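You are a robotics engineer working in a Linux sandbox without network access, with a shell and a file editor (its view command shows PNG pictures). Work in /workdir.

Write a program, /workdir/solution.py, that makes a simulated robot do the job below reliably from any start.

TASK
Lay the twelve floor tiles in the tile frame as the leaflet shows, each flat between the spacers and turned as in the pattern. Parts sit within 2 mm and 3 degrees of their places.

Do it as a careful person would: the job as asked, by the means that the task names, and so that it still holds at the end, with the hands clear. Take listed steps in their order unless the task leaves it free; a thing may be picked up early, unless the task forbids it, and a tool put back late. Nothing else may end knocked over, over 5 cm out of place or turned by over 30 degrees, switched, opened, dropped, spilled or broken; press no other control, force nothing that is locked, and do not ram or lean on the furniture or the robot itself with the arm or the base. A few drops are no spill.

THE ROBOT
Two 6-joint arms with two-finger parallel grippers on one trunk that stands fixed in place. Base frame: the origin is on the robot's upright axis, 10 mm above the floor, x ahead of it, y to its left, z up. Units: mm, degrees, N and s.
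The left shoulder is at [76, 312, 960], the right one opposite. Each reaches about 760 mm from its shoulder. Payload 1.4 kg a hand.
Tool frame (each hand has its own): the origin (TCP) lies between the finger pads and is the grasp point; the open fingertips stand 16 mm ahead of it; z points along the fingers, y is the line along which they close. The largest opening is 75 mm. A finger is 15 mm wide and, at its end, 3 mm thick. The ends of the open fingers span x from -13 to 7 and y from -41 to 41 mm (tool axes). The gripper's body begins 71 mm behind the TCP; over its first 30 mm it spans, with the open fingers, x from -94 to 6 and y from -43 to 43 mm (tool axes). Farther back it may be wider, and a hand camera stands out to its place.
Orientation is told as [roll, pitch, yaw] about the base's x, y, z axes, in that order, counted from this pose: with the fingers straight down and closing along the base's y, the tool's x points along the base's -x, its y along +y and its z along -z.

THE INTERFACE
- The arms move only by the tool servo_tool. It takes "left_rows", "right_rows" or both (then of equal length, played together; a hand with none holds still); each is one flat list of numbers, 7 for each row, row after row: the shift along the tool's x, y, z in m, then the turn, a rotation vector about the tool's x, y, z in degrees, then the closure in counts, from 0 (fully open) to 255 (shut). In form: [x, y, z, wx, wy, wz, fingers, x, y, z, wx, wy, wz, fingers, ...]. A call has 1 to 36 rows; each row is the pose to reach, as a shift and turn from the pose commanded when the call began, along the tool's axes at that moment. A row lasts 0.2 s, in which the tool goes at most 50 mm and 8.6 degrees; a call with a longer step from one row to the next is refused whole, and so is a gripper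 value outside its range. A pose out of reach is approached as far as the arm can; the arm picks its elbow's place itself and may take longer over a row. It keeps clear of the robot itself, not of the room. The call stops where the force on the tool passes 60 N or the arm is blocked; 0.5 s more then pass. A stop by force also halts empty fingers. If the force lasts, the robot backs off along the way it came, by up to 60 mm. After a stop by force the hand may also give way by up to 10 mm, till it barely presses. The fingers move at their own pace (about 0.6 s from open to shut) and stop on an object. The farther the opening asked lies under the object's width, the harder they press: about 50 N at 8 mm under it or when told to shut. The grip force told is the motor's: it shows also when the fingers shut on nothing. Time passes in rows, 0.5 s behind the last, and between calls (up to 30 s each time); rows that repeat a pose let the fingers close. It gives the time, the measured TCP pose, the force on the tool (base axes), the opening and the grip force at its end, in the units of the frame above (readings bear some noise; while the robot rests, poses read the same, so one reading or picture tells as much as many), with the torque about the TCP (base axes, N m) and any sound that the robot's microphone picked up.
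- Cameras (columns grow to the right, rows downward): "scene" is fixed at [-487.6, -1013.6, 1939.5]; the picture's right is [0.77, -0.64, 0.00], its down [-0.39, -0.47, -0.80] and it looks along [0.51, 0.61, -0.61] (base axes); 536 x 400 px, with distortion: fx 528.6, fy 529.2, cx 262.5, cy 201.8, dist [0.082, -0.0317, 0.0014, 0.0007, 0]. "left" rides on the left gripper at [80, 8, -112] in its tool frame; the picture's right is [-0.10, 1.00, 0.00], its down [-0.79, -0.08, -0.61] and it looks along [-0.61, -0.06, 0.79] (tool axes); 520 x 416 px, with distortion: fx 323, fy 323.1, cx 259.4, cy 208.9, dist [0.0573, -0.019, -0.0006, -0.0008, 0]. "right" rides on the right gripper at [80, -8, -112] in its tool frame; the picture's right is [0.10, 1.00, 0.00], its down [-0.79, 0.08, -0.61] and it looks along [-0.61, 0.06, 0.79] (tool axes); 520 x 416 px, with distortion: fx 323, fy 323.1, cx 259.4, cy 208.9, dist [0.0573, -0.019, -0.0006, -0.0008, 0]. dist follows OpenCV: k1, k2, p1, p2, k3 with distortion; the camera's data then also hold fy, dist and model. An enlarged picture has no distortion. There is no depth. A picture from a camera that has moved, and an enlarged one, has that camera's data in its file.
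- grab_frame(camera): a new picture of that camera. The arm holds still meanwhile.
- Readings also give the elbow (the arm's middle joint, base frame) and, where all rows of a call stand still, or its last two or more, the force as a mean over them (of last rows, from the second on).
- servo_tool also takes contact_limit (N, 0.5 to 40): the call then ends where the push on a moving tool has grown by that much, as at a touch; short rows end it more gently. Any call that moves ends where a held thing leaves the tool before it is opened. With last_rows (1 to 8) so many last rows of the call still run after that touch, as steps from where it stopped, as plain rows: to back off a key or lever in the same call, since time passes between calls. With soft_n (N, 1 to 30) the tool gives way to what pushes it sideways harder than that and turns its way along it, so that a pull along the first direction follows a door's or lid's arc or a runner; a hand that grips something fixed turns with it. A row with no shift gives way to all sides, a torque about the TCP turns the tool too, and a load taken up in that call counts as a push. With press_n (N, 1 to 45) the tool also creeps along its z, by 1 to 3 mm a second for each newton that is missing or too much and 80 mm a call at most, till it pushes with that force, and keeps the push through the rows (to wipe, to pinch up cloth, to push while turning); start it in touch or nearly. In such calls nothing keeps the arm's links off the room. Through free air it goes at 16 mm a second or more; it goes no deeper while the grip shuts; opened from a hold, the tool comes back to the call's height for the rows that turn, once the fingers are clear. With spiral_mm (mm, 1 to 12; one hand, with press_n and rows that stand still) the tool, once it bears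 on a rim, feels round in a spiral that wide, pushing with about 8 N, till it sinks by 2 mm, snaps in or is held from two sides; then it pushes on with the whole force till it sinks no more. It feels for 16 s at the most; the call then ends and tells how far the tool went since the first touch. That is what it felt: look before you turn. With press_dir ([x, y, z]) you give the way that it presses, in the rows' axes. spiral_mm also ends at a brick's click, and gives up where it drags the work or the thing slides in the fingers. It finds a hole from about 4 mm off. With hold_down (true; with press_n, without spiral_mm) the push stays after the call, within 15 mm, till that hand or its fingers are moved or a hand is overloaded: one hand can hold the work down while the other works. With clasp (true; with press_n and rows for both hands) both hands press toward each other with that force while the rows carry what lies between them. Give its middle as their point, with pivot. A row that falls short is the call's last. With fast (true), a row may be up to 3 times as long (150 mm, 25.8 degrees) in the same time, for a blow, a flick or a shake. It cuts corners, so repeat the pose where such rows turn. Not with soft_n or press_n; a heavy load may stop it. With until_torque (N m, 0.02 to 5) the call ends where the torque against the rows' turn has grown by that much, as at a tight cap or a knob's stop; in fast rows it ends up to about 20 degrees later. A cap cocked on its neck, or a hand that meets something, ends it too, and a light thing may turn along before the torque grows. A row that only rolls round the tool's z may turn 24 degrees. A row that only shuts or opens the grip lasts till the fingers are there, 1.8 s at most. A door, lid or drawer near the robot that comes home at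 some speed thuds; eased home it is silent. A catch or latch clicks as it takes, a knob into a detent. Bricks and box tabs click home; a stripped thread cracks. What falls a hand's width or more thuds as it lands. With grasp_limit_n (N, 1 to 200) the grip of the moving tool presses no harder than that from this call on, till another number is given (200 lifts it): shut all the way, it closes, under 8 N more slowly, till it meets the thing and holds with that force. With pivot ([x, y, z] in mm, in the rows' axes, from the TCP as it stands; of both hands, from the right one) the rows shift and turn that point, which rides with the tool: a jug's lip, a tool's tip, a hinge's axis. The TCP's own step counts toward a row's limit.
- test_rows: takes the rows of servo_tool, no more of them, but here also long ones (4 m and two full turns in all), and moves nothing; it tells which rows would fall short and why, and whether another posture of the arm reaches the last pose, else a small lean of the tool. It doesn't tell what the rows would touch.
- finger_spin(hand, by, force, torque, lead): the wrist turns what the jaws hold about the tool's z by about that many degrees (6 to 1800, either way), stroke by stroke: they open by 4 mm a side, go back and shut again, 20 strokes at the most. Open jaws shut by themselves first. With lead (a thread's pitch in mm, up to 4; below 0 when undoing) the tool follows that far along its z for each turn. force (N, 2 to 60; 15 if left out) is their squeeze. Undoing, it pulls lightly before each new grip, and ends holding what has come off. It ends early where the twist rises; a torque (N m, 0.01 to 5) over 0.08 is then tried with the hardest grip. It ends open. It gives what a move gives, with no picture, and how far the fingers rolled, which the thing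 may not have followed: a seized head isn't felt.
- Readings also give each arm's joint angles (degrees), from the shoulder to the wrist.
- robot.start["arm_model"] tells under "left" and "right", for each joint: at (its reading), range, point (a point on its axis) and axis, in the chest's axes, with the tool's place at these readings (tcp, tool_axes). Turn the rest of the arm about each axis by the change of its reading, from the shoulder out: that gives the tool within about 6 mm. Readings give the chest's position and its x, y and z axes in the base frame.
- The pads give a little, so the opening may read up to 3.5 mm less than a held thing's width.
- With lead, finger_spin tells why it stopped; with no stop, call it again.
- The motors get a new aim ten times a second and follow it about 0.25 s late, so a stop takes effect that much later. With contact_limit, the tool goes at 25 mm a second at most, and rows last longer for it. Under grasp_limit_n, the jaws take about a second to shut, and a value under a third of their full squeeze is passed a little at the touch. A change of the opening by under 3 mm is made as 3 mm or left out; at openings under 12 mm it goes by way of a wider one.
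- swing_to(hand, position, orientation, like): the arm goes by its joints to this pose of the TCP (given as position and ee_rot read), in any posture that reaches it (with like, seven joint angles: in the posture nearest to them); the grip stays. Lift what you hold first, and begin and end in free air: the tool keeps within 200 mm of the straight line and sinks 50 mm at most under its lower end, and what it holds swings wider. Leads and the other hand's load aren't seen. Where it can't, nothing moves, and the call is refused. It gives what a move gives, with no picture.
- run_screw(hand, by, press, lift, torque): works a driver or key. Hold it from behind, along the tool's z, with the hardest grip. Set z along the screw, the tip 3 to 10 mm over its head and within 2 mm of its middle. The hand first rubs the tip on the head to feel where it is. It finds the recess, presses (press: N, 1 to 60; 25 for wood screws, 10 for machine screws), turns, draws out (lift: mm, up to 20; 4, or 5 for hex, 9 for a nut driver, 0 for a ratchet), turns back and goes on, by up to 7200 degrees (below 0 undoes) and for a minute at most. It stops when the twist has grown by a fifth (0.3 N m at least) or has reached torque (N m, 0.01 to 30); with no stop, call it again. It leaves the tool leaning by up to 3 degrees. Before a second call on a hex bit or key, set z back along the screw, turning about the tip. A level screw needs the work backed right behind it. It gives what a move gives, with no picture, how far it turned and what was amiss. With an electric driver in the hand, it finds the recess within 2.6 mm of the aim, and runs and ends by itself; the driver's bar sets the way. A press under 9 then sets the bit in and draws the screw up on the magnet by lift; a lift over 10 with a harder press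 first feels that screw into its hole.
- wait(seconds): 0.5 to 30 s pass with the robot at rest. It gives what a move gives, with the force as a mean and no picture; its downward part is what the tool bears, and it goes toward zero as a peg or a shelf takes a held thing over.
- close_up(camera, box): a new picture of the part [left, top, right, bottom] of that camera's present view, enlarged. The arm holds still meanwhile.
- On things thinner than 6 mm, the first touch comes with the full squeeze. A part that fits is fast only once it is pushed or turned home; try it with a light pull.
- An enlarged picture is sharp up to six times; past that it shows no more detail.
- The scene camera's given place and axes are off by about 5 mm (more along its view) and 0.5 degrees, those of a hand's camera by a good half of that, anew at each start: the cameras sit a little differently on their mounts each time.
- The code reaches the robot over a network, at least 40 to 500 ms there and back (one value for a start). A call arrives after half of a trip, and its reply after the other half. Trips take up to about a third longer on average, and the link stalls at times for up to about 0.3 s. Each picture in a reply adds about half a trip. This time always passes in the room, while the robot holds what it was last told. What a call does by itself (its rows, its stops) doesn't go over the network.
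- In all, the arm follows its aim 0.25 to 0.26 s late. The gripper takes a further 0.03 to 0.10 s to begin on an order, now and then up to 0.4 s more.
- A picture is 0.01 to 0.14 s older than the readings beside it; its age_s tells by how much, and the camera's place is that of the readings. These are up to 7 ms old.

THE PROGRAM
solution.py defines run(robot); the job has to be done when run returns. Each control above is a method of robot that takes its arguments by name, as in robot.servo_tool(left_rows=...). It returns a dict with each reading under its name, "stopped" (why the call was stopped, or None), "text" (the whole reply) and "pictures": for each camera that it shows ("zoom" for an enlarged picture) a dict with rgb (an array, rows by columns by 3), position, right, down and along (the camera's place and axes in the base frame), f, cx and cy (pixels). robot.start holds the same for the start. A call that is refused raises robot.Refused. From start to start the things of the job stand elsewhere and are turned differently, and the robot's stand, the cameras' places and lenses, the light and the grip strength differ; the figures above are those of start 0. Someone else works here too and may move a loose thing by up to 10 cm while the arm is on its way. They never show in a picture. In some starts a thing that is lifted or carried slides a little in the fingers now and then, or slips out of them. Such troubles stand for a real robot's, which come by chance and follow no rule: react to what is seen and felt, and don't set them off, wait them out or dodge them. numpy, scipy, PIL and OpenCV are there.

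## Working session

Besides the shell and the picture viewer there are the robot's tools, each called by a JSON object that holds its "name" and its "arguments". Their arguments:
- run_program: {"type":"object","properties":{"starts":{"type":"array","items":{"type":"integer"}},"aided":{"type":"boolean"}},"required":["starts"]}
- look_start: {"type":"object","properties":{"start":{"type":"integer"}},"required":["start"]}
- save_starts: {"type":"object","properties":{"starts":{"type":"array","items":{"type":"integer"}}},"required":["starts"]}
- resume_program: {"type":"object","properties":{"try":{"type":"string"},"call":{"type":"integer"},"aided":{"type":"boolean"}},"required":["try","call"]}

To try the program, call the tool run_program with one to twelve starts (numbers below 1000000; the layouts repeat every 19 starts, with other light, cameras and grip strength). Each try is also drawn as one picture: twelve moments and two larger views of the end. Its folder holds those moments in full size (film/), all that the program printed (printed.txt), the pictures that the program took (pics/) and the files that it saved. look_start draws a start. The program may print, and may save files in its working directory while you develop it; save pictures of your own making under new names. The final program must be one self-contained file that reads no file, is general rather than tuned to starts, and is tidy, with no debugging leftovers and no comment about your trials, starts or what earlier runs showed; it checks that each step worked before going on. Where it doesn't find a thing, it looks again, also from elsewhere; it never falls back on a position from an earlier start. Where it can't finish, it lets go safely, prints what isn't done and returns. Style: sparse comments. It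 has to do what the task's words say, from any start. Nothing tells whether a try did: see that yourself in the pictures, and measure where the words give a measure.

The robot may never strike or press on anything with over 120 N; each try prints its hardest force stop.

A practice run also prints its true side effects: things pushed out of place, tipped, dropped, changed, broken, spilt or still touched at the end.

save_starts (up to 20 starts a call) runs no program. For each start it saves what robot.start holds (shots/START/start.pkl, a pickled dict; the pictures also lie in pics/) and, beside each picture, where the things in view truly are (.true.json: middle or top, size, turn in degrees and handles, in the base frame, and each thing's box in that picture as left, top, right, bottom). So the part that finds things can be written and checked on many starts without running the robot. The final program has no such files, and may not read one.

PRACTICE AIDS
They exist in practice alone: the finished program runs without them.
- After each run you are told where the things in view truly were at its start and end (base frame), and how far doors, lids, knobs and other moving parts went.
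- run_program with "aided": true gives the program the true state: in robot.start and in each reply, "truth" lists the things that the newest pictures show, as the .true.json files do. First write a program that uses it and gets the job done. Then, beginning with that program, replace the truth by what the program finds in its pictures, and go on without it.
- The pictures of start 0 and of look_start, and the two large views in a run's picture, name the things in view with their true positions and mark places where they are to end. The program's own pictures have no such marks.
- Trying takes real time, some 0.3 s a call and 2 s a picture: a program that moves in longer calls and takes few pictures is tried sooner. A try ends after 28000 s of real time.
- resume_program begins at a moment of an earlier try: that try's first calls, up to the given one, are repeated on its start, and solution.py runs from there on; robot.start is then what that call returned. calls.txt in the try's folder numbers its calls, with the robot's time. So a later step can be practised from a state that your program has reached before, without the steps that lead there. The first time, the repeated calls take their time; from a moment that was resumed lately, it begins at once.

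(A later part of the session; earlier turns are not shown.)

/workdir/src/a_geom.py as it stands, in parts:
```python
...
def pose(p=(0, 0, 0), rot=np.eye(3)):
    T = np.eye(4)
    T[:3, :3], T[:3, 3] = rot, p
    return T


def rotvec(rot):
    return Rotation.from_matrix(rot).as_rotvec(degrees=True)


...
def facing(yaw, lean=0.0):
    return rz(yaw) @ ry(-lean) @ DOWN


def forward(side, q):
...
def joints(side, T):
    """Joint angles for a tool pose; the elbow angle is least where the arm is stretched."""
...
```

```bash
cd /workdir; ls; ls src runs shots | head -60; cat src/a_geom.py; cat explib.py; cat e1.py
```

```text
an1.py
c1.pkl
c1.py
c2.py
c3.py
c4.py
calib.py
e1.py
explib.py
kin.py
kin0.py
m.py
mont.py
pics
reach.py
runs
shots
solution.py
src
start0
v
runs:
002_start1
003_start8
004_start8
005_start8
006_start8

shots:
0
1
10
11
12
13
14
15
16
17
18
2
3
4
5
6
7
8
9

src:
a_geom.py
t_kin.py
"""Lays twelve floor tiles in their frame, row by row, guided by the hand cameras."""
import itertools

import cv2
import numpy as np
from numpy.linalg import inv, norm
from scipy.ndimage import gaussian_filter1d
from scipy.spatial.transform import Rotation

RAD = np.pi / 180


# ---------------------------------------------------------------- poses

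def rx(a):
    c, s = np.cos(a * RAD), np.sin(a * RAD)
    return np.array([[1, 0, 0], [0, c, -s], [0, s, c]])


def ry(a):
    c, s = np.cos(a * RAD), np.sin(a * RAD)
    return np.array([[c, 0, s], [0, 1, 0], [-s, 0, c]])


def rz(a):
    c, s = np.cos(a * RAD), np.sin(a * RAD)
    return np.array([[c, -s, 0], [s, c, 0], [0, 0, 1]])


def pose(p=(0, 0, 0), rot=np.eye(3)):
    T = np.eye(4)
    T[:3, :3], T[:3, 3] = rot, p
    return T


def rotvec(rot):
    return Rotation.from_matrix(rot).as_rotvec(degrees=True)


def turn(v):
    return Rotation.from_rotvec(v, degrees=True).as_matrix()


def moved(T, v):
    """T shifted by v[:3] and turned about its own origin by v[3:], both in outer axes."""
    return pose(T[:3, 3] + v[:3], turn(v[3:]) @ T[:3, :3])


def gap(A, B):
    """The step v with moved(B, v) == A."""
    return np.r_[A[:3, 3] - B[:3, 3], rotvec(A[:3, :3] @ B[:3, :3].T)]


def raised(T, dz):
    return pose(T[:3, 3] + (0, 0, dz), T[:3, :3])


def apply(T, points):
    return np.asarray(points, float) @ T[:3, :3].T + T[:3, 3]


def yaw_of(T):
    return np.arctan2(T[1, 0] - T[0, 1], T[0, 0] + T[1, 1]) / RAD


def tilt_of(T):
    return np.arccos(np.clip(T[2, 2], -1, 1)) / RAD


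def wrap(a, period=360):
    return (a + period / 2) % period - period / 2


# ---------------------------------------------------------------- the arms

DOWN = np.diag([-1.0, 1, -1])
SIDES = {"left": 1, "right": -1}
UPPER, FORE, FORE_BEND, WRIST = 264.0, 252.24, 13.76, 74.0
WRIST_TO_TCP = np.array([44.0, 0, 166.3])


def facing(yaw, lean=0.0):
    return rz(yaw) @ ry(-lean) @ DOWN


def forward(side, q):
    lean = 180 - q[1] - q[2] - q[3]
    angles = np.array([q[1], q[1] + q[2] - FORE_BEND, 180 - lean]) * RAD
    links = np.array([UPPER, FORE, WRIST])
    rot = rz(q[0]) @ ry(-lean) @ rx(q[4]) @ rz(q[5]) @ DOWN
    wrist = rz(q[0]) @ (20 + links @ np.sin(angles), 0, links @ np.cos(angles))
    return pose(wrist + (60, 300 * side, 960) + rot @ WRIST_TO_TCP, rot)


def joints(side, T):
    """Joint angles for a tool pose; the elbow angle is least where the arm is stretched."""
    w = T[:3, 3] - T[:3, :3] @ WRIST_TO_TCP - (60, 300 * side, 960)
    az = np.arctan2(w[1], w[0]) / RAD
    rot = rz(-az) @ T[:3, :3] @ DOWN
    lean = np.arctan2(-rot[0, 2], rot[2, 2]) / RAD
    r = np.hypot(w[0], w[1]) - 20 - WRIST * np.sin(lean * RAD)
    z = w[2] + WRIST * np.cos(lean * RAD)
    bend = np.arccos(np.clip((r * r + z * z - UPPER ** 2 - FORE ** 2) / (2 * UPPER * FORE), -1, 1))
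    shoulder = (np.arctan2(r, z) - np.arctan2(FORE * np.sin(bend), UPPER + FORE * np.cos(bend))) / RAD
    elbow = bend / RAD + FORE_BEND
    return np.array([az, shoulder, elbow, 180 - lean - shoulder - elbow,
                     np.arcsin(-rot[1, 2]) / RAD, np.arctan2(rot[1, 0], rot[1, 1]) / RAD])


def jacobian(side, q, point=np.eye(4)):
    T = forward(side, q) @ point
    return np.array([gap(forward(side, q + d) @ point, T) for d in np.eye(6) * 0.01]).T * 100

import numpy as np, pickle, cv2
from scipy.spatial.transform import Rotation as Rot
np.set_printoptions(precision=2,suppress=True,linewidth=160)
R0=np.diag([-1.,1,-1])
def rz(a): return Rot.from_euler('z',a,degrees=True).as_matrix()
def ry(a): return Rot.from_euler('y',a,degrees=True).as_matrix()
def rx(a): return Rot.from_euler('x',a,degrees=True).as_matrix()
def tool(yaw,lean=0): return rz(yaw)@ry(-lean)@R0
def rv(R): return Rot.from_matrix(R).as_rotvec(degrees=True)
def mat(v): return Rot.from_rotvec(v,degrees=True).as_matrix()
LOG=[]
class Arm:
    def __init__(s,robot,h):
        s.r=robot; s.h=h; s.take(robot.start); s.cp,s.cR=s.p.copy(),s.R.copy(); s.g=0
    def take(s,d):
        s.d=d; s.p=np.array(d[s.h+'_position']); s.R=Rot.from_euler('xyz',d[s.h+'_ee_rot'],degrees=True).as_matrix()@R0
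        s.F=np.array(d[s.h+'_force']); s.w=d[s.h+'_width']
    def move(s,p=None,R=None,g=None,step=30,hold=0,tag='',**kw):
        p=s.cp if p is None else np.array(p,float); R=s.cR if R is None else R
        if g is not None: s.g=g
        dp=s.cR.T@(p-s.cp); w=rv(s.cR.T@R)
        n=int(max(1,np.ceil(np.linalg.norm(dp)/step),np.ceil(np.linalg.norm(w)/8)))
        rows=[]
        for k in list(range(1,n+1))+[n]*hold: rows+=[*(dp*k/n/1000),*(w*k/n),s.g]
        d=s.r.servo_tool(**{s.h+'_rows':[float(x) for x in rows]},**kw)
        s.cp,s.cR=p.copy(),R.copy(); s.take(d)
        LOG.append(dict(kind='move',h=s.h,cp=s.cp,cR=s.cR,tag=tag,d=d))
        print(f"{tag:8s} {s.h[0]} t={d['time_s']:.1f} cmd",s.cp,'err',s.p-s.cp,'rot',rv(s.R@s.cR.T),'F',s.F,'w',s.w,d[s.h+'_gripper_force'],d['stopped'] or '')
        return d
def pic(robot,cam,box=None,tag=''):
    d=robot.grab_frame(camera=cam) if box is None else robot.close_up(camera=cam,box=[int(np.clip(x,0,m)) for x,m in zip(box,(536,400,536,400) if cam=="scene" else (520,416,520,416))])
    LOG.append(dict(kind='pic',cam=cam,tag=tag,d=d)); return d
def save(): pickle.dump(LOG,open('log.pkl','wb'))
def proj(p,X):
    c=np.array([p['right'],p['down'],p['along']])@(np.array(X)-p['position'])
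    return np.array([p['cx']+p['f']*c[0]/c[2],p['cy']+p['f']*c[1]/c[2]]),c[2]
def zoom_at(robot,cam,p,X,mm,tag=''):
    (u,v),z=proj(p,X); r=mm*p['f']/z/2
    return pic(robot,cam,[u-r*1.3,v-r,u+r*1.3,v+r],tag)
import time
def run(robot):
  try:
    L=Arm(robot,'left'); Rr=Arm(robot,'right')
    FULL=[0,0,520,416]; MID=[110,70,410,310]
    t=time.time()
    for p,y,l in (([400,400,900],0,0),([446,398,800],0,0),([446,470,800],0,0),([528,413,800],0,5),([528,330,800],0,5),([480,400,820],90,0),([480,400,820],-80,0)):
        L.move(p,tool(y,l),hold=3); pic(robot,'left',FULL,'tile'); pic(robot,'left',MID,'tile')
    L.move([440,300,880],tool(-30,0))
    for p,y,l in (([400,100,900],0,0),([440,44,830],0,0),([466,70,790],-5,0),([466,120,790],-95,0),([500,120,800],-135,0),([430,70,820],60,0),([519,70,790],-5,15),([560,70,790],-5,30),([560,20,790],-5,35),([560,20,790],-50,35),([480,70,790],-5,10)):
        L.move(p,tool(y,l),hold=3); pic(robot,'left',FULL,'frame'); pic(robot,'left',MID,'frame')
    for dp in ([8,0,0],[-8,0,0],[-8,0,0],[8,0,0],[0,10,0],[0,-10,0],[0,-10,0],[0,10,0],[0,0,20],[0,0,-20]):
        L.move(L.cp+dp,hold=2); pic(robot,'left',[60,40,460,360],'small')
    L.move([350,350,950],tool(0,0))
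    Rr.move([400,-100,900],tool(0,0))
    for p,y,l in (([400,-50,900],0,0),([440,20,830],0,0),([466,-30,790],-5,0),([466,-30,790],85,0),([519,20,790],-5,25),([560,-30,790],-5,30)):
        Rr.move(p,tool(y,l),hold=3); pic(robot,'right',FULL,'frame'); pic(robot,'right',MID,'frame')
    print(time.time()-t)
  finally: save()
```

```bash
cd /workdir; cat calib.py; cat m.py; cat an1.py
```

```text
import numpy as np, cv2, pickle
from scipy.spatial.transform import Rotation as Rot
from scipy.ndimage import map_coordinates, gaussian_filter1d
from scipy.optimize import least_squares
np.set_printoptions(precision=2,suppress=True,linewidth=200)
def H(R=np.eye(3),p=(0,0,0)):
    T=np.eye(4); T[:3,:3]=R; T[:3,3]=p; return T
def rz(a): return Rot.from_euler('z',a,degrees=True).as_matrix()
def tw(v): return H(Rot.from_rotvec(v[3:],degrees=True).as_matrix(),v[:3])
def ap(T,X): return X@T[:3,:3].T+T[:3,3]
inv=np.linalg.inv
class View:
    def __init__(s,p):
        s.im=p['rgb'][:416,:520].astype(np.float32); s.f,s.c=p['f'],np.array([p['cx'],p['cy']])
        u,_,v=np.linalg.svd(np.array([p['right'],p['down'],p['along']]).T); s.T=H(u@v,p['position'])
        r,g,b=s.im[...,0],s.im[...,1],s.im[...,2]
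        s.ch={'white':s.im.min(2),'lum':s.im.mean(2),'orange':r-b,'red':r-g,'blue':b-r,'yellow':r-b,'r':r}
    def px(s,X): return s.c+s.f*X[:,:2]/X[:,2:]
    def show(s): return s.im[...,::-1].astype(np.uint8).copy()
def seg(a,b,side,ch,n):
    a,b=np.array(a,float),np.array(b,float); t=(np.arange(n)+.5)[:,None]/n
    return [(x,(b-a)/np.linalg.norm(b-a),np.array(side,float),ch) for x in a+(b-a)*t]
FG=dict(a=125.75,b=99.2,ai=104.9,bi=78.42,bed=-0.2,sp=-1,w=1,pitch=53,ob=-4.2)
def frame_edges(g,c):
    E=[]
    for ax,(o,i,o2,i2) in enumerate(((g['a'],g['ai'],99.5,78.5),(g['b'],g['bi'],126,105))):
        def v(u,w,z): return (u,w,z) if ax==0 else (w,u,z)
        for s in (-1,1):
            if s*c[ax]<(126,99.5)[ax]: E+=seg(v(s*o,-o2+3,0),v(s*o,o2-3,0),v(-s,0,-1),'orange',40)
            else: E+=seg(v(s*o,-o2+3,g['ob']),v(s*o,o2-3,g['ob']),v(-s,0,1),'orange',40)
            if s*c[ax]>(105,78.5)[ax]: E+=seg(v(s*i,-i2+3,0),v(s*i,i2-3,0),v(s,0,-1),'orange',40)
            else: E+=seg(v(s*i,-i2+3,g['bed']),v(s*i,i2-3,g['bed']),v(s,0,1),'orange',40)
        n,m=((4,3),(3,4))[ax]
        for k in range(1,n):
            u=(k-n/2)*g['pitch']; u0=(k-n/2)*53
            for j in range(m):
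                w=(j-(m-1)/2)*53
                for s in (-1,1):
                    if s*(c[ax]-u0)<1: E+=seg(v(u+s*g['w'],w-19,g['sp']),v(u+s*g['w'],w+19,g['sp']),v(-s,0,-1),'lum',9)
    return E
def search(V,To,E,rad,mask=None):
    P=np.array([e[0] for e in E]);D=np.array([e[1] for e in E]);S=np.array([e[2] for e in E]);C=np.array([e[3] for e in E])
    X=ap(To,P); u=V.px(X); t=V.px(ap(To,P+.1*D))-u; n=np.c_[-t[:,1],t[:,0]]; n/=np.linalg.norm(n,axis=1)[:,None]
    n*=np.sign(((V.px(ap(To,P+.1*S))-u)*n).sum(1))[:,None]; t=np.c_[-n[:,1],n[:,0]]
    k=np.arange(-rad-3,rad+3.1,.5); ok=(u>4).all(1)&(u[:,0]<515)&(u[:,1]<411)&(X[:,2]>20)
    if mask is not None: ok[ok]&=mask[u[ok,1].astype(int),u[ok,0].astype(int)]==0
    prof=np.zeros((len(P),len(k)))
    for c in set(C):
        m=C==c
        for o in (-1,0,1):
            q=u[m,None]+k[None,:,None]*n[m,None]+o*t[m,None]
            prof[m]+=map_coordinates(V.ch[c],[q[...,1],q[...,0]],order=1,mode='nearest')/3
    g=gaussian_filter1d(prof,1.6,axis=1,order=1)*2
    j=g[:,6:-6].argmax(1)+6; r=np.arange(len(P)); a,b,c=g[r,j-1],g[r,j],g[r,j+1]
    ok&=(b>4)&(b>=a)&(b>=c)
    d=k[j]+.5*np.clip(.5*(a-c)/np.minimum(a-2*b+c,-1e-6),-.5,.5)
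    return ok,u+d[:,None]*n,n,P
def fit(V,To,edges,rads,mask=None):
    for rad in rads:
        E=edges(inv(To)[:3,3]); ok,u,n,P=search(V,To,E,rad,mask)
        if ok.sum()<20: return To,None
        f=lambda x:((V.px(ap(To@tw(x),P[ok]))-u[ok])*n[ok]).sum(1)
        s=least_squares(f,np.zeros(6),loss='cauchy',f_scale=max(.4,rad/6)); To=To@tw(s.x)
    return To,(ok,u,n,P,s.fun,E)
def gmask(V,hand):
    s=1 if hand=='left' else -1
    R=np.array([[-.1*s,1,0],[-.79,-.08*s,-.61],[-.61,-.06*s,.79]]); u,_,v=np.linalg.svd(R); Tc=inv(H((u@v).T,[80,8*s,-112]))
    m=np.zeros((416,520),np.uint8)
    parts=[[(x,y,z) for x in(-94,9) for y in(-80,80) for z in(-100,-52)]]
    for k in(-1,1): parts.append([(x,k*y,z) for x,ys,z in((10,(33,44),20),(-10,(33,44),20),(10,(33,66),-55),(-80,(33,66),-50)) for y in ys])
    for p in parts:
        X=ap(Tc,np.array(p,float)); X[:,2]=np.maximum(X[:,2],10); cv2.fillConvexPoly(m,cv2.convexHull(V.px(X).astype(np.int32)),1)
    return m
def draw(V,To,res,mask=None):
    im=V.show()
    if mask is not None: im[mask>0]=im[mask>0]//2+60
    if res:
        ok,u,n,P,r,E=res
        for p,e in zip(V.px(ap(To,P[ok])),r): cv2.circle(im,(int(round(p[0])),int(round(p[1]))),1,(0,255,0) if abs(e)<.7 else (0,0,255),-1)
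    return im
def mont(ims,cols,out):
    ims=list(ims)
    while len(ims)%cols: ims.append(ims[0]*0)
    cv2.imwrite(out,np.vstack([np.hstack(ims[k:k+cols]) for k in range(0,len(ims),cols)]))
def coarse(V,To,edges,mask,span=30):
    best=[]
    E=edges(inv(To)[:3,3]); P=np.array([e[0] for e in E]);S=np.array([e[2] for e in E]);C=np.array([e[3] for e in E]); S[:,2]=0
    o=C=='orange'; im=cv2.GaussianBlur(np.clip(V.ch['orange'],20,70),(0,0),2)
    for a in range(-8,9,2):
      for dx in range(-span,span+1,3):
        for dy in range(-span,span+1,3):
            T=To@tw(np.array([dx,dy,0,0,0,a])); v=[]; good=True
            for s in(5,-5):
                u=V.px(ap(T,P[o]+s*S[o])).astype(int); g=(u>=0).all(1)&(u[:,0]<520)&(u[:,1]<416); u[~g]=0; good=good&g&(mask[u[:,1],u[:,0]]==0); v.append(im[u[:,1],u[:,0]])
            best.append((((v[0]-v[1])*good).sum(),T))
    return max(best,key=lambda b:b[0])[1]
TG={'h': 24.4, 'bot': -15.8, 'hb': 24.38, 'm': 24.53, 'tb': 13.79, 'ta': 6.72, 's1': -3.66, 's2': -13.84, 'rc': 24.83, 'r1': 12.14, 'r2': 28.7, 'r3': 38.81, 'yb': 20.86, 'ya': -18.09, 'yr': 8.55, 'yc': 24.1}
def arc(c,r,a0,a1,sg,ch,n):
    a=np.radians(a0+(a1-a0)*(np.arange(n)+.5)/n)
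    return [(np.array([c[0]+r*np.cos(t),c[1]+r*np.sin(t),0]),np.array([-np.sin(t),np.cos(t),0]),sg*np.array([np.cos(t),np.sin(t),0]),ch) for t in a]
def part(a,b,t0,t1,side,ch,n):
    a,b=np.array(a,float),np.array(b,float); return seg(a+(b-a)*t0,a+(b-a)*t1,side,ch,n)
def tile_edges(g,kind,c):
    E=[]; m=g['m']; h=g['h']
    if kind=='blue':
        for s in(-1,1): E+=part((24.5,s*g['tb'],0),(g['ta'],0,0),.1,.9,(1,-s,0),'white',14)
        E+=seg((m,-11,0),(m,11,0),(-1,0,0),'white',10)
        E+=seg((g['s1'],-23,0),(g['s1'],23,0),(-1,0,0),'white',24)+seg((g['s2'],-23,0),(g['s2'],23,0),(1,0,0),'white',24)
    if kind=='red':
        c0=(g['rc'],g['rc'])
        E+=arc(c0,g['r1'],195,255,-1,'white',10)+arc(c0,g['r2'],188,262,1,'white',24)+arc(c0,g['r3'],186,264,-1,'white',30)
    if kind=='yellow':
        for s in(-1,1): E+=part((24.5,s*g['yb'],0),(g['ya'],0,0),.06,.93,(-.5,s,0),'r',26)
        E+=arc((g['yc'],0),g['yr'],110,250,-1,'lum',14)
    for ax in(0,1):
        v=lambda u,w,z:(u,w,z) if ax==0 else (w,u,z)
        for s in(-1,1):
            if s*c[ax]>24.5: E+=seg(v(s*g['hb'],-22,g['bot']),v(s*g['hb'],22,g['bot']),v(-s,0,1),kind,20)
            elif not(kind=='yellow' and ax==0 and s==1):
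                for e in seg(v(s*h,-22,0),v(s*h,22,0),v(-s,0,-1),kind,22):
                    x,y=e[0][:2]; r=np.hypot(x-24.5,y-24.5)
                    if kind=='blue' and (-16<x<-2.5 or (x>24 and abs(y)<16)) or kind=='red' and (r<14 or 26<r<40): continue
                    E.append(e)
    return E
import sys,cv2,numpy as np
# usage: m.py out cols scale files...
out,cols,sc=sys.argv[1],int(sys.argv[2]),float(sys.argv[3])
ims=[cv2.imread(f) for f in sys.argv[4:]]
h=max(i.shape[0] for i in ims); w=max(i.shape[1] for i in ims)
o=[]
for i,f in zip(ims,sys.argv[4:]):
    c=np.zeros((h,w,3),np.uint8); c[:i.shape[0],:i.shape[1]]=i
    c=cv2.resize(c,None,fx=sc,fy=sc,interpolation=cv2.INTER_CUBIC if sc>1 else cv2.INTER_AREA)
    cv2.putText(c,f.split('/')[-1][:-4],(3,14),0,0.45,(0,255,0),1); o.append(c)
while len(o)%cols: o.append(o[0]*0)
cv2.imwrite(out,np.vstack([np.hstack(o[k:k+cols]) for k in range(0,len(o),cols)]))
import pickle,sys
from kin import *
np.set_printoptions(precision=2,suppress=True,linewidth=200,floatmode='fixed')
for e in pickle.load(open(sys.argv[1],'rb')):
    if e['kind']!='move': continue
    h=e['h']; d=e['d']; R=Rot.from_euler('xyz',d[h+'_ee_rot'],degrees=True).as_matrix()@R0
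    qc=q6(h,e['cp'],e['cR']); qr=q6(h,np.array(d[h+'_position']),R)
    print(f"{e['tag']:5s}",h[0],qc,qr,qr-qc)
```

View /workdir/start0/pics/000_scene.png

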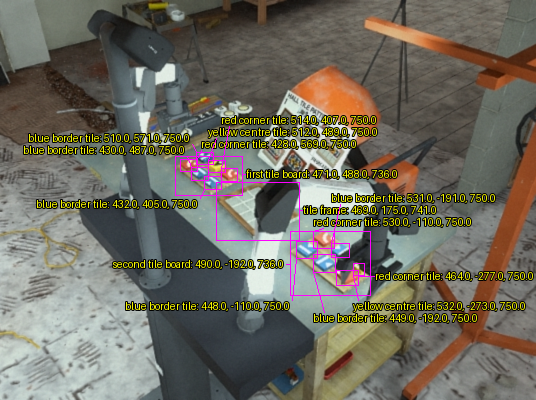

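```bash
cd /workdir; ls shots/8 shots/8/pics runs/006_start8 runs/006_start8/pics | head -100; python3 -c "
import json
for t in json.load(open('shots/8/pics/000_scene.true.json')): print(t)
" 2>/dev/null | head -30 || true; ls v; cat c3.py | head -80
```

```text
runs/006_start8:
calls.txt
film
film.png
log.pkl
pics
printed.txt
solution.py

runs/006_start8/pics:
000_left.json
000_left.png
000_right.json
000_right.png
000_scene.json
000_scene.png
002_zoom.json
002_zoom.png
003_zoom.json
003_zoom.png
006_zoom.json
006_zoom.png
007_zoom.json
007_zoom.png
009_zoom.json
009_zoom.png
010_zoom.json
010_zoom.png
013_zoom.json
013_zoom.png
014_zoom.json
014_zoom.png
016_zoom.json
016_zoom.png
017_zoom.json
017_zoom.png
020_zoom.json
020_zoom.png
021_zoom.json
021_zoom.png
024_zoom.json
024_zoom.png
025_zoom.json
025_zoom.png
029_zoom.json
029_zoom.png
030_zoom.json
030_zoom.png
032_zoom.json
032_zoom.png
033_zoom.json
033_zoom.png
036_zoom.json
036_zoom.png
037_zoom.json
037_zoom.png
039_zoom.json
039_zoom.png
041_zoom.json
041_zoom.png
043_zoom.json
043_zoom.png
044_zoom.json
044_zoom.png
047_zoom.json
047_zoom.png
048_zoom.json
048_zoom.png
050_zoom.json
050_zoom.png
051_zoom.json
051_zoom.png
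053_zoom.json
053_zoom.png
055_zoom.json
055_zoom.png
057_zoom.json
057_zoom.png
058_zoom.json
058_zoom.png
060_zoom.json
060_zoom.png
061_zoom.json
061_zoom.png
064_zoom.json
064_zoom.png
065_zoom.json
065_zoom.png
067_zoom.json
067_zoom.png
069_zoom.json
069_zoom.png
072_zoom.json
072_zoom.png
074_zoom.json
074_zoom.png
076_zoom.json
076_zoom.png
079_zoom.json
079_zoom.png
time_s
things
a.png
scene_0.png
scene_12.png
scene_18.png
scene_6.png
from calib import *
L=pickle.load(open('runs/006_start8/log.pkl','rb'))
tiles=[('blue',446,398,180),('red',445,480,-90),('blue',447,316,181),('yellow',528,413,91),('blue',527,481,92),('red',529,317,-89)]
obs=[];ims=[]
for e in L:
    if e['kind']=='move' or e['tag']!='tile': continue
    V=View(e['d']['pictures']['zoom']); m=gmask(V,'left'); im=V.show()
    if V.f<400: continue
    V.T=H(rz(-1.2)@V.T[:3,:3],V.T[:3,3]+[0,0,0])
    for k,x,y,a in tiles:
        To=inv(V.T)@H(rz(a),[x,y,764]); ed=lambda c:tile_edges(TG,k,c)
        for rad in(16,12,8):
            E=ed(inv(To)[:3,3]); ok,u,n,P=search(V,To,E,rad,m)
            if ok.sum()<40: break
            s=least_squares(lambda x:((V.px(ap(To@tw(np.r_[x[:2],0,0,0,x[2]]),P[ok]))-u[ok])*n[ok]).sum(1),np.zeros(3),loss='cauchy',f_scale=3); To=To@tw(np.r_[s.x[:2],0,0,0,s.x[2]])
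        else:
            To,res=fit(V,To,ed,(5,3,2),m)
            if res and res[0].mean()>.7:
                obs.append([V,To,m,k]); Tw=V.T@To; print(k,Tw[:3,3]-[x,y,764],Rot.from_matrix(Tw[:3,:3]@rz(-a)).as_rotvec(degrees=True),res[0].mean().round(2),np.median(abs(res[4])).round(2))
                for p,r in zip(V.px(ap(To,res[3][res[0]])),res[4]): cv2.circle(im,(int(round(p[0])),int(round(p[1]))),1,(0,255,0) if abs(r)<.5 else (255,0,255),-1)
    ims.append(im)
mont(ims,4,'v/a.png')
g=dict(TG); keys=[k for k in g if k not in('h',)]; K=len(keys)
for rad in (3,2,2):
    ob=[]
    for V,T,m,kind in obs:
        c=inv(T)[:3,3]; ok,u,n,P=search(V,T,tile_edges(g,kind,c),rad,m)
        dP=[(np.array([e[0] for e in tile_edges({**g,k:g[k]+.001},kind,c)])-P)*1000 for k in keys]
        ob.append((V,T,P[ok],u[ok],n[ok],np.array(dP)[:,ok]))
    f=lambda x:np.concatenate([((V.px(ap(T@tw(x[K+6*i:K+6+6*i]),P+np.tensordot(x[:K],dP,1)))-u)*n).sum(1) for i,(V,T,P,u,n,dP) in enumerate(ob)]+[x[:K]*.1])
    s=least_squares(f,np.zeros(K+6*len(ob)),loss='cauchy',f_scale=.3,max_nfev=15)
    for i,k in enumerate(keys): g[k]+=s.x[i]
    for i,o in enumerate(obs): o[1]=o[1]@tw(s.x[K+6*i:K+6+6*i])
    print({k:round(float(v),2) for k,v in g.items()},len(s.fun),np.median(abs(s.fun)))
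for V,T,m,k in obs: Tw=V.T@T; print(k,Tw[:3,3],Tw[:3,2]*57.3)
```

```bash
cd /workdir; ls runs/006_start8/pics/*.png | head -3; python3 m.py v/tmp.png 3 1 $(ls runs/006_start8/pics/*.png | sed -n '4p;6p;7p;18p;20p;22p;23p;32p;34p')
```

```text
runs/006_start8/pics/000_left.png
runs/006_start8/pics/000_right.png
runs/006_start8/pics/000_scene.png
```

View /workdir/v/tmp.png

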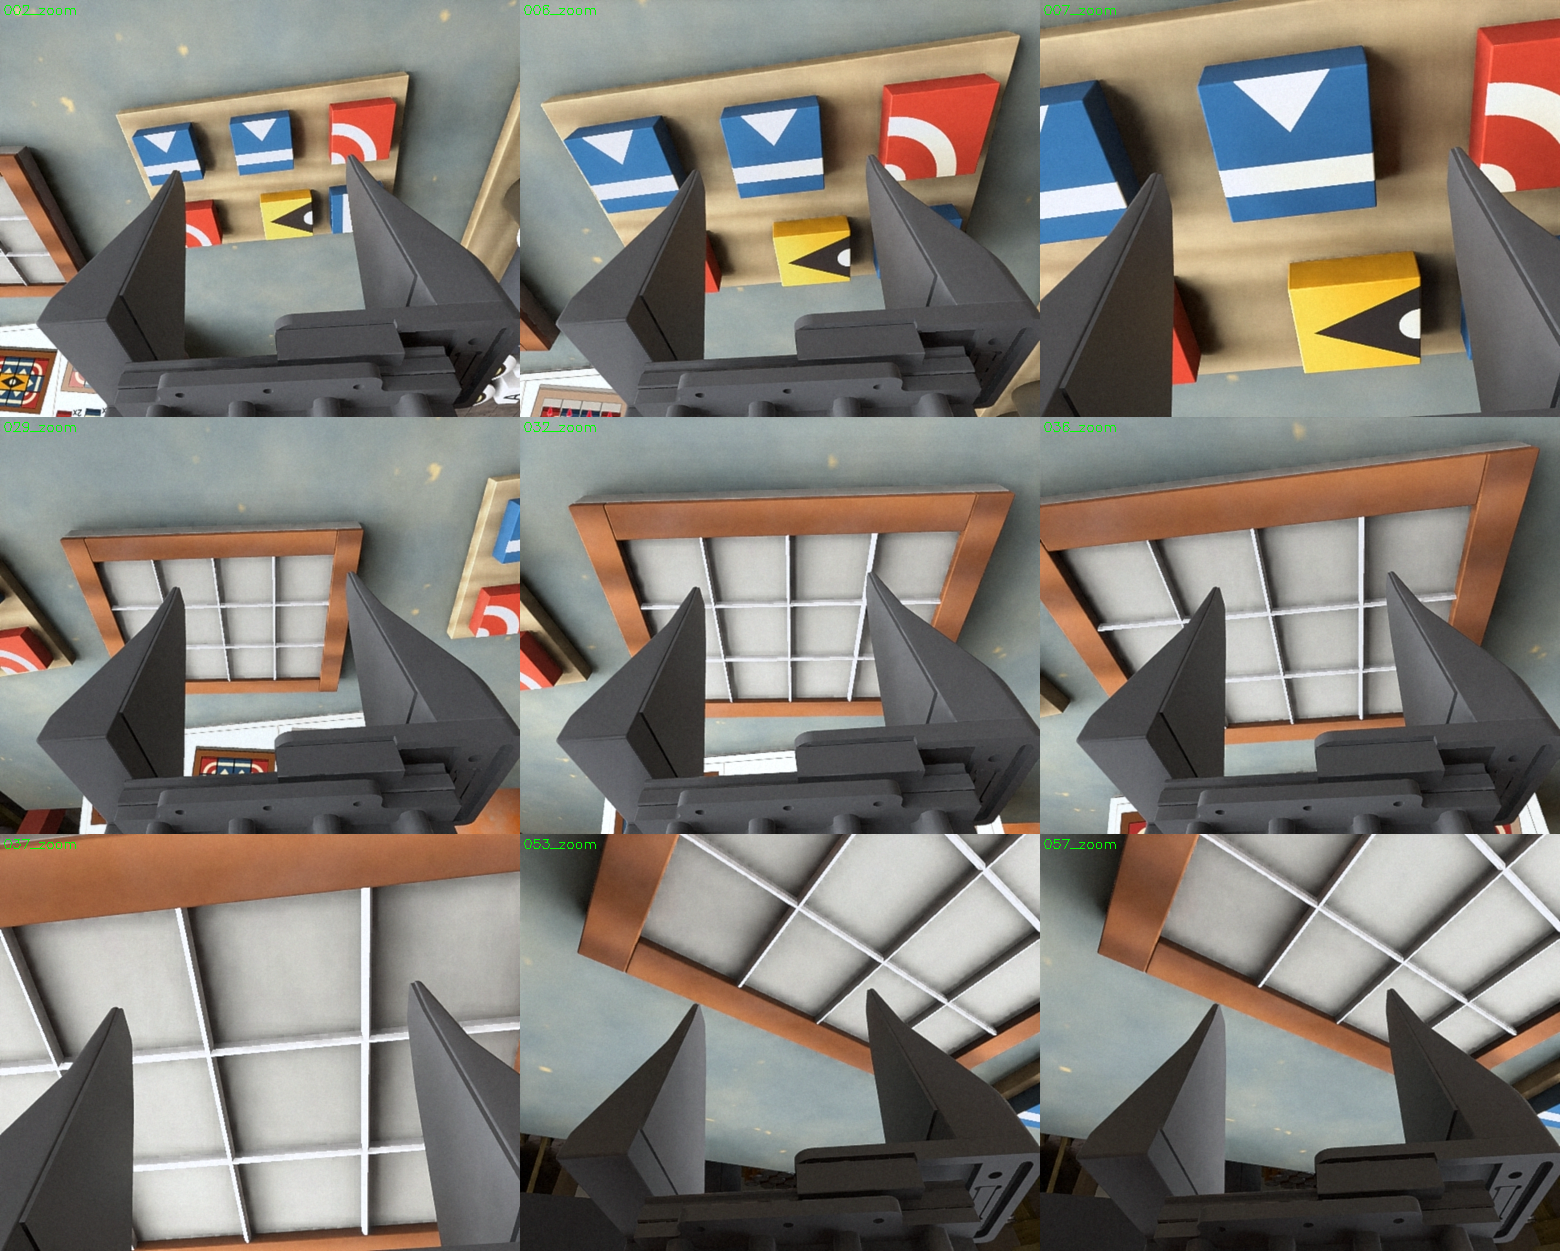

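```bash
cd /workdir; python3 -c "
import json
for t in json.load(open('shots/8/pics/000_scene.true.json'))['things']: print(t)
"; tail -c 3000 runs/006_start8/printed.txt; cat runs/006_start8/calls.txt | head -20
```

```text
{'name': 'tile frame', 'centre': [519.0, 44.0, 747.0], 'size': [252.0, 199.0, 21.0], 'yaw': -95.0, 'tilt': 0, 'foot_top_z': [736.0, 757.0], 'box': [208, 127, 329, 239]}
{'name': 'red corner tile', 'centre': [522.0, -182.0, 756.0], 'size': [49.0, 49.0, 16.0], 'yaw': 3.0, 'tilt': 0, 'foot_top_z': [748.0, 764.0], 'box': [295, 243, 329, 276]}
{'name': 'blue border tile', 'centre': [446.0, 398.0, 756.0], 'size': [49.0, 49.0, 16.0], 'yaw': -89.0, 'tilt': 0, 'foot_top_z': [748.0, 764.0], 'box': [172, 73, 197, 95]}
{'name': 'blue border tile', 'centre': [529.0, -264.0, 756.0], 'size': [49.0, 49.0, 16.0], 'yaw': -173.0, 'tilt': 0, 'foot_top_z': [748.0, 764.0], 'box': [315, 276, 353, 312]}
{'name': 'red corner tile', 'centre': [445.0, 480.0, 756.0], 'size': [49.0, 49.0, 16.0], 'yaw': 0.0, 'tilt': 0, 'foot_top_z': [748.0, 764.0], 'box': [163, 54, 186, 75]}
{'name': 'blue border tile', 'centre': [447.0, 316.0, 756.0], 'size': [49.0, 49.0, 16.0], 'yaw': -88.0, 'tilt': 0, 'foot_top_z': [748.0, 764.0], 'box': [181, 93, 208, 117]}
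{'name': 'yellow centre tile', 'centre': [535.0, -345.0, 756.0], 'size': [49.0, 49.0, 16.0], 'yaw': 3.0, 'tilt': 0, 'foot_top_z': [748.0, 764.0], 'box': [339, 312, 378, 350]}
{'name': 'yellow centre tile', 'centre': [528.0, 413.0, 756.0], 'size': [49.0, 49.0, 16.0], 'yaw': 91.0, 'tilt': 0, 'foot_top_z': [748.0, 764.0], 'box': [201, 61, 225, 83]}
{'name': 'blue border tile', 'centre': [441.0, -188.0, 756.0], 'size': [49.0, 49.0, 16.0], 'yaw': 97.0, 'tilt': 0, 'foot_top_z': [748.0, 764.0], 'box': [257, 259, 292, 293]}
{'name': 'red corner tile', 'centre': [454.0, -352.0, 756.0], 'size': [49.0, 49.0, 16.0], 'yaw': -86.0, 'tilt': 0, 'foot_top_z': [748.0, 764.0], 'box': [299, 331, 338, 372]}
{'name': 'blue border tile', 'centre': [527.0, 481.0, 756.0], 'size': [49.0, 49.0, 16.0], 'yaw': -178.0, 'tilt': 0, 'foot_top_z': [748.0, 764.0], 'box': [192, 47, 216, 67]}
{'name': 'blue border tile', 'centre': [447.0, -270.0, 756.0], 'size': [49.0, 49.0, 16.0], 'yaw': 3.0, 'tilt': 0, 'foot_top_z': [748.0, 764.0], 'box': [277, 293, 314, 330]}
{'name': 'red corner tile', 'centre': [529.0, 317.0, 756.0], 'size': [49.0, 49.0, 16.0], 'yaw': 1.0, 'tilt': 0, 'foot_top_z': [748.0, 764.0], 'box': [214, 85, 239, 107]}
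{'name': 'first tile board', 'centre': [487.0, 399.0, 742.0], 'size': [240.0, 160.0, 12.0], 'yaw': -89.0, 'tilt': 0, 'foot_top_z': [736.0, 748.0], 'box': [156, 47, 247, 126]}
{'name': 'second tile board', 'centre': [488.0, -267.0, 742.0], 'size': [240.0, 160.0, 12.0], 'yaw': -85.0, 'tilt': 0, 'foot_top_z': [736.0, 748.0], 'box': [247, 239, 389, 385]}
w 75.0 0.1 
         l t=46.3 cmd [500. 120. 800.] err [ -4.3  -0.9 -14.2] rot [0.21 1.2  0.29] F [ 4.  -2.5 -1.6] w 75.0 0.0 
         l t=48.5 cmd [430.  70. 820.] err [ 60.4  47.3 -29.5] rot [  2.38  -0.27 156.07] F [ 6.2 -2.5 -0.7] w 75.0 0.0 
         l t=50.5 cmd [519.  70. 790.] err [-28.2  46.1  -0.3] rot [  17.13    6.34 -139.2 ] F [ 8.4 -4.3 -1.5] w 75.0 0.1 
         l t=53.2 cmd [560.  70. 790.] err [-96.2  20.7   6.2] rot [  20.52    5.47 -138.27] F [-7.4  4.6  0.6] w 75.0 0.0 
         l t=55.2 cmd [560.  20. 790.] err [-96.2  70.6   6.2] rot [  26.74    7.17 -137.43] F [-6.4  3.4  0.4] w 75.0 0.0 
         l t=57.2 cmd [560.  20. 790.] err [-96.6  70.3   7. ] rot [ 23.72  -2.91 -93.34] F [-8.2  3.9  1.4] w 75.0 0.0 
         l t=61.0 cmd [480.  70. 790.] err [27.1 84.3 19.9] rot [ 21.42  -0.62 -95.6 ] F [ 3.3 -2.5 -1.5] w 75.0 0.0 
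         l t=63.3 cmd [488.  70. 790.] err [18.2 82.5 19.8] rot [ 21.46  -0.62 -95.1 ] F [-3.2  2.2 -1.3] w 75.0 0.0 
         l t=65.2 cmd [480.  70. 790.] err [27.3 86.4 19.9] rot [ 21.43  -0.52 -94.61] F [ 2.5 -1.6 -1.9] w 75.0 0.2 
         l t=67.1 cmd [472.  70. 790.] err [38.9 93.3 23.8] rot [ 21.79  -0.8  -94.47] F [ 6.9 -3.7 -1.5] w 75.0 0.1 
         l t=69.0 cmd [480.  70. 790.] err [30.1 90.5 23.5] rot [ 21.8   -0.86 -94.76] F [-0.3  0.2 -0.9] w 75.0 0.0 
         l t=70.9 cmd [480.  80. 790.] err [43.9 76.1 37.2] rot [ 22.73  -3.01 -94.11] F [-7.   2.3  0. ] w 75.0 0.0 
         l t=72.8 cmd [480.  70. 790.] err [35.  88.5 28.5] rot [ 22.15  -1.7  -94.57] F [ 4.6 -2.2 -1. ] w 75.0 0.1 
         l t=74.7 cmd [480.  60. 790.] err [ 24.1 103.1  18.8] rot [ 21.66  -0.65 -94.69] F [ 6.4 -2.6 -1. ] w 75.0 0.1 
         l t=76.6 cmd [480.  70. 790.] err [33.7 89.6 27.6] rot [ 22.31  -2.08 -94.32] F [-4.8  2.2 -1.3] w 75.0 0.1 
         l t=78.5 cmd [480.  70. 810.] err [24.9 89.2 13.5] rot [ 21.47  -0.4  -94.82] F [-0.3  2.  -2.8] w 75.0 0.0 
         l t=80.4 cmd [480.  70. 790.] err [31.6 88.7 33.7] rot [ 22.18  -1.88 -94.25] F [-1.7  1.  -0.3] w 75.0 0.1 
         l t=82.7 cmd [350. 350. 950.] err [ 258.  -178.   -23.6] rot [ 19.23 -10.75 -97.81] F [-5.5  2.2 -0.2] w 75.0 0.1 
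         r t=86.5 cmd [ 400. -100.  900.] err [-1.2 -0.9  3.9] rot [ 0.91 -0.69  1.01] F [-5.9 -3.1 -1.7] w 75.0 0.0 
         r t=88.4 cmd [400. -50. 900.] err [-0.8 -2.8  5.7] rot [ 0.5 -0.2  0.5] F [-8.  -5.7 -1.9] w 75.0 0.1 
         r t=90.9 cmd [440.  20. 830.] err [-1.5 -9.2 16. ] rot [ 1.2  -1.1   0.31] F [-6.1 -5.8  0. ] w 75.0 0.0 
         r t=93.9 cmd [466. -30. 790.] err [-10.  -10.3  -1.4] rot [-0.58  1.36 -0.29] F [10.3  6.2 -0.5] w 75.0 0.2 
         r t=98.7 cmd [466. -30. 790.] err [ -6.7 -13.7  -1.7] rot [-0.76  1.48 -0.91] F [ 9.4  6.4 -0.8] w 75.0 0.1 
         r t=102.6 cmd [519.  20. 790.] err [-23.  -20.1  -3.9] rot [-4.25  6.36 19.13] F [ 6.9  5.8 -1.2] w 75.0 0.0 
         r t=105.5 cmd [560. -30. 790.] err [-9.3 -7.6  4.3] rot [-3.95  5.62 17.3 ] F [-6.3 -4.1 -0.6] w 75.0 0.0 
95.26634979248047
1 2.3 s servo_tool
2 2.6 s close_up
3 3.1 s close_up
4 5.5 s servo_tool
5 5.8 s close_up
6 6.3 s close_up
7 8.5 s servo_tool
8 8.8 s close_up
9 9.3 s close_up
10 11.7 s servo_tool
11 12.0 s close_up
12 12.4 s close_up
13 14.6 s servo_tool
14 14.9 s close_up
15 15.4 s close_up
16 19.4 s servo_tool
17 19.7 s close_up
18 20.2 s close_up
19 26.2 s servo_tool
20 26.5 s close_up
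```

```bash
cd /workdir; mkdir -p dev; cat > build.py <<'EOF'
import sys,glob
# usage: build.py [parts-letters] [dev files...]
letters=sys.argv[1] if len(sys.argv)>1 else 'abcdefgh'
parts=[f for f in sorted(glob.glob('src/[a-h]_*.py')) if f[4] in letters]+sys.argv[2:]
text='\n\n\n'.join(open(f).read().strip('\n') for f in parts)+'\n'
open('solution.py','w').write(text)
print(parts,len(text.splitlines()),'lines')
EOF
cat > dev/step.py <<'EOF'
import pickle
np.set_printoptions(precision=2,suppress=True,linewidth=200,floatmode='fixed')
LOG=[]
class A:
    def __init__(s,robot,name):
        s.robot,s.name,s.side=robot,name,SIDES[name]; s.read(robot.start); s.closure=0
    def read(s,r):
        s.r=r; s.T=pose(r[s.name+'_position'],Rotation.from_euler('xyz',r[s.name+'_ee_rot'],degrees=True).as_matrix()@DOWN); s.q=joints(s.side,s.T)
    def swing(s,T):
        r=s.robot.swing_to(hand=s.name,position=T[:3,3].tolist(),orientation=Rotation.from_matrix(T[:3,:3]@DOWN).as_euler('xyz',degrees=True).tolist(),like=list(s.r[s.name+'_joint angles']))
        s.aim=joints(s.side,T); s.read(r); print('swing',r['time_s'],s.aim-s.q,r['text'][:200])
    def play(s,path,tag=''):
        B=inv(forward(s.side,s.aim)); rows=[]
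        for q in path:
            D=B@forward(s.side,q); rows+=[*(D[:3,3]/1000),*rotvec(D[:3,:3]),s.closure]
        q0=s.q; a0=s.aim
        s.read(s.robot.servo_tool(**{s.name+'_rows':[float(x) for x in rows]})); s.aim=np.array(path[-1])
        LOG.append((tag,a0,q0,s.aim,s.q,s.T))
        print(f"{tag:5s} t={s.r['time_s']:.1f} daim",s.aim-a0,'dq',s.q-q0,'lag',s.aim-s.q,s.r['stopped'] or '')
    def to(s,q,n,hold=1,tag=''):
        s.play([s.aim+(q-s.aim)*k/n for k in range(1,n+1)]+[q]*hold,tag)
def run(robot):
    L=A(robot,'left'); L.swing(L.T)
    q=joints(1,pose((480,200,830),facing(-20,10)))
    L.to(q,16,2,'go')
    band=np.array([.45,1.7,1.2,.7,.5,.5])
    for j in range(6):
        e=np.eye(6)[j]
        L.to(L.q+e*(band[j]+1),4,1,f'up{j}')
        for k in range(6): L.to(L.aim+e*.05,1,0,f'+{j}')
        for k in range(3): L.to(L.aim+e*.15,1,0,f'++{j}')
        L.to(L.q-e*(band[j]+1),4,1,f'dn{j}')
        for k in range(6): L.to(L.aim-e*.05,1,0,f'-{j}')
        L.to(L.aim,1,3,'hold')
    pickle.dump(LOG,open('log.pkl','wb'))
EOF
python3 build.py a dev/step.py
```

```text
['src/a_geom.py', 'dev/step.py'] 149 lines
```

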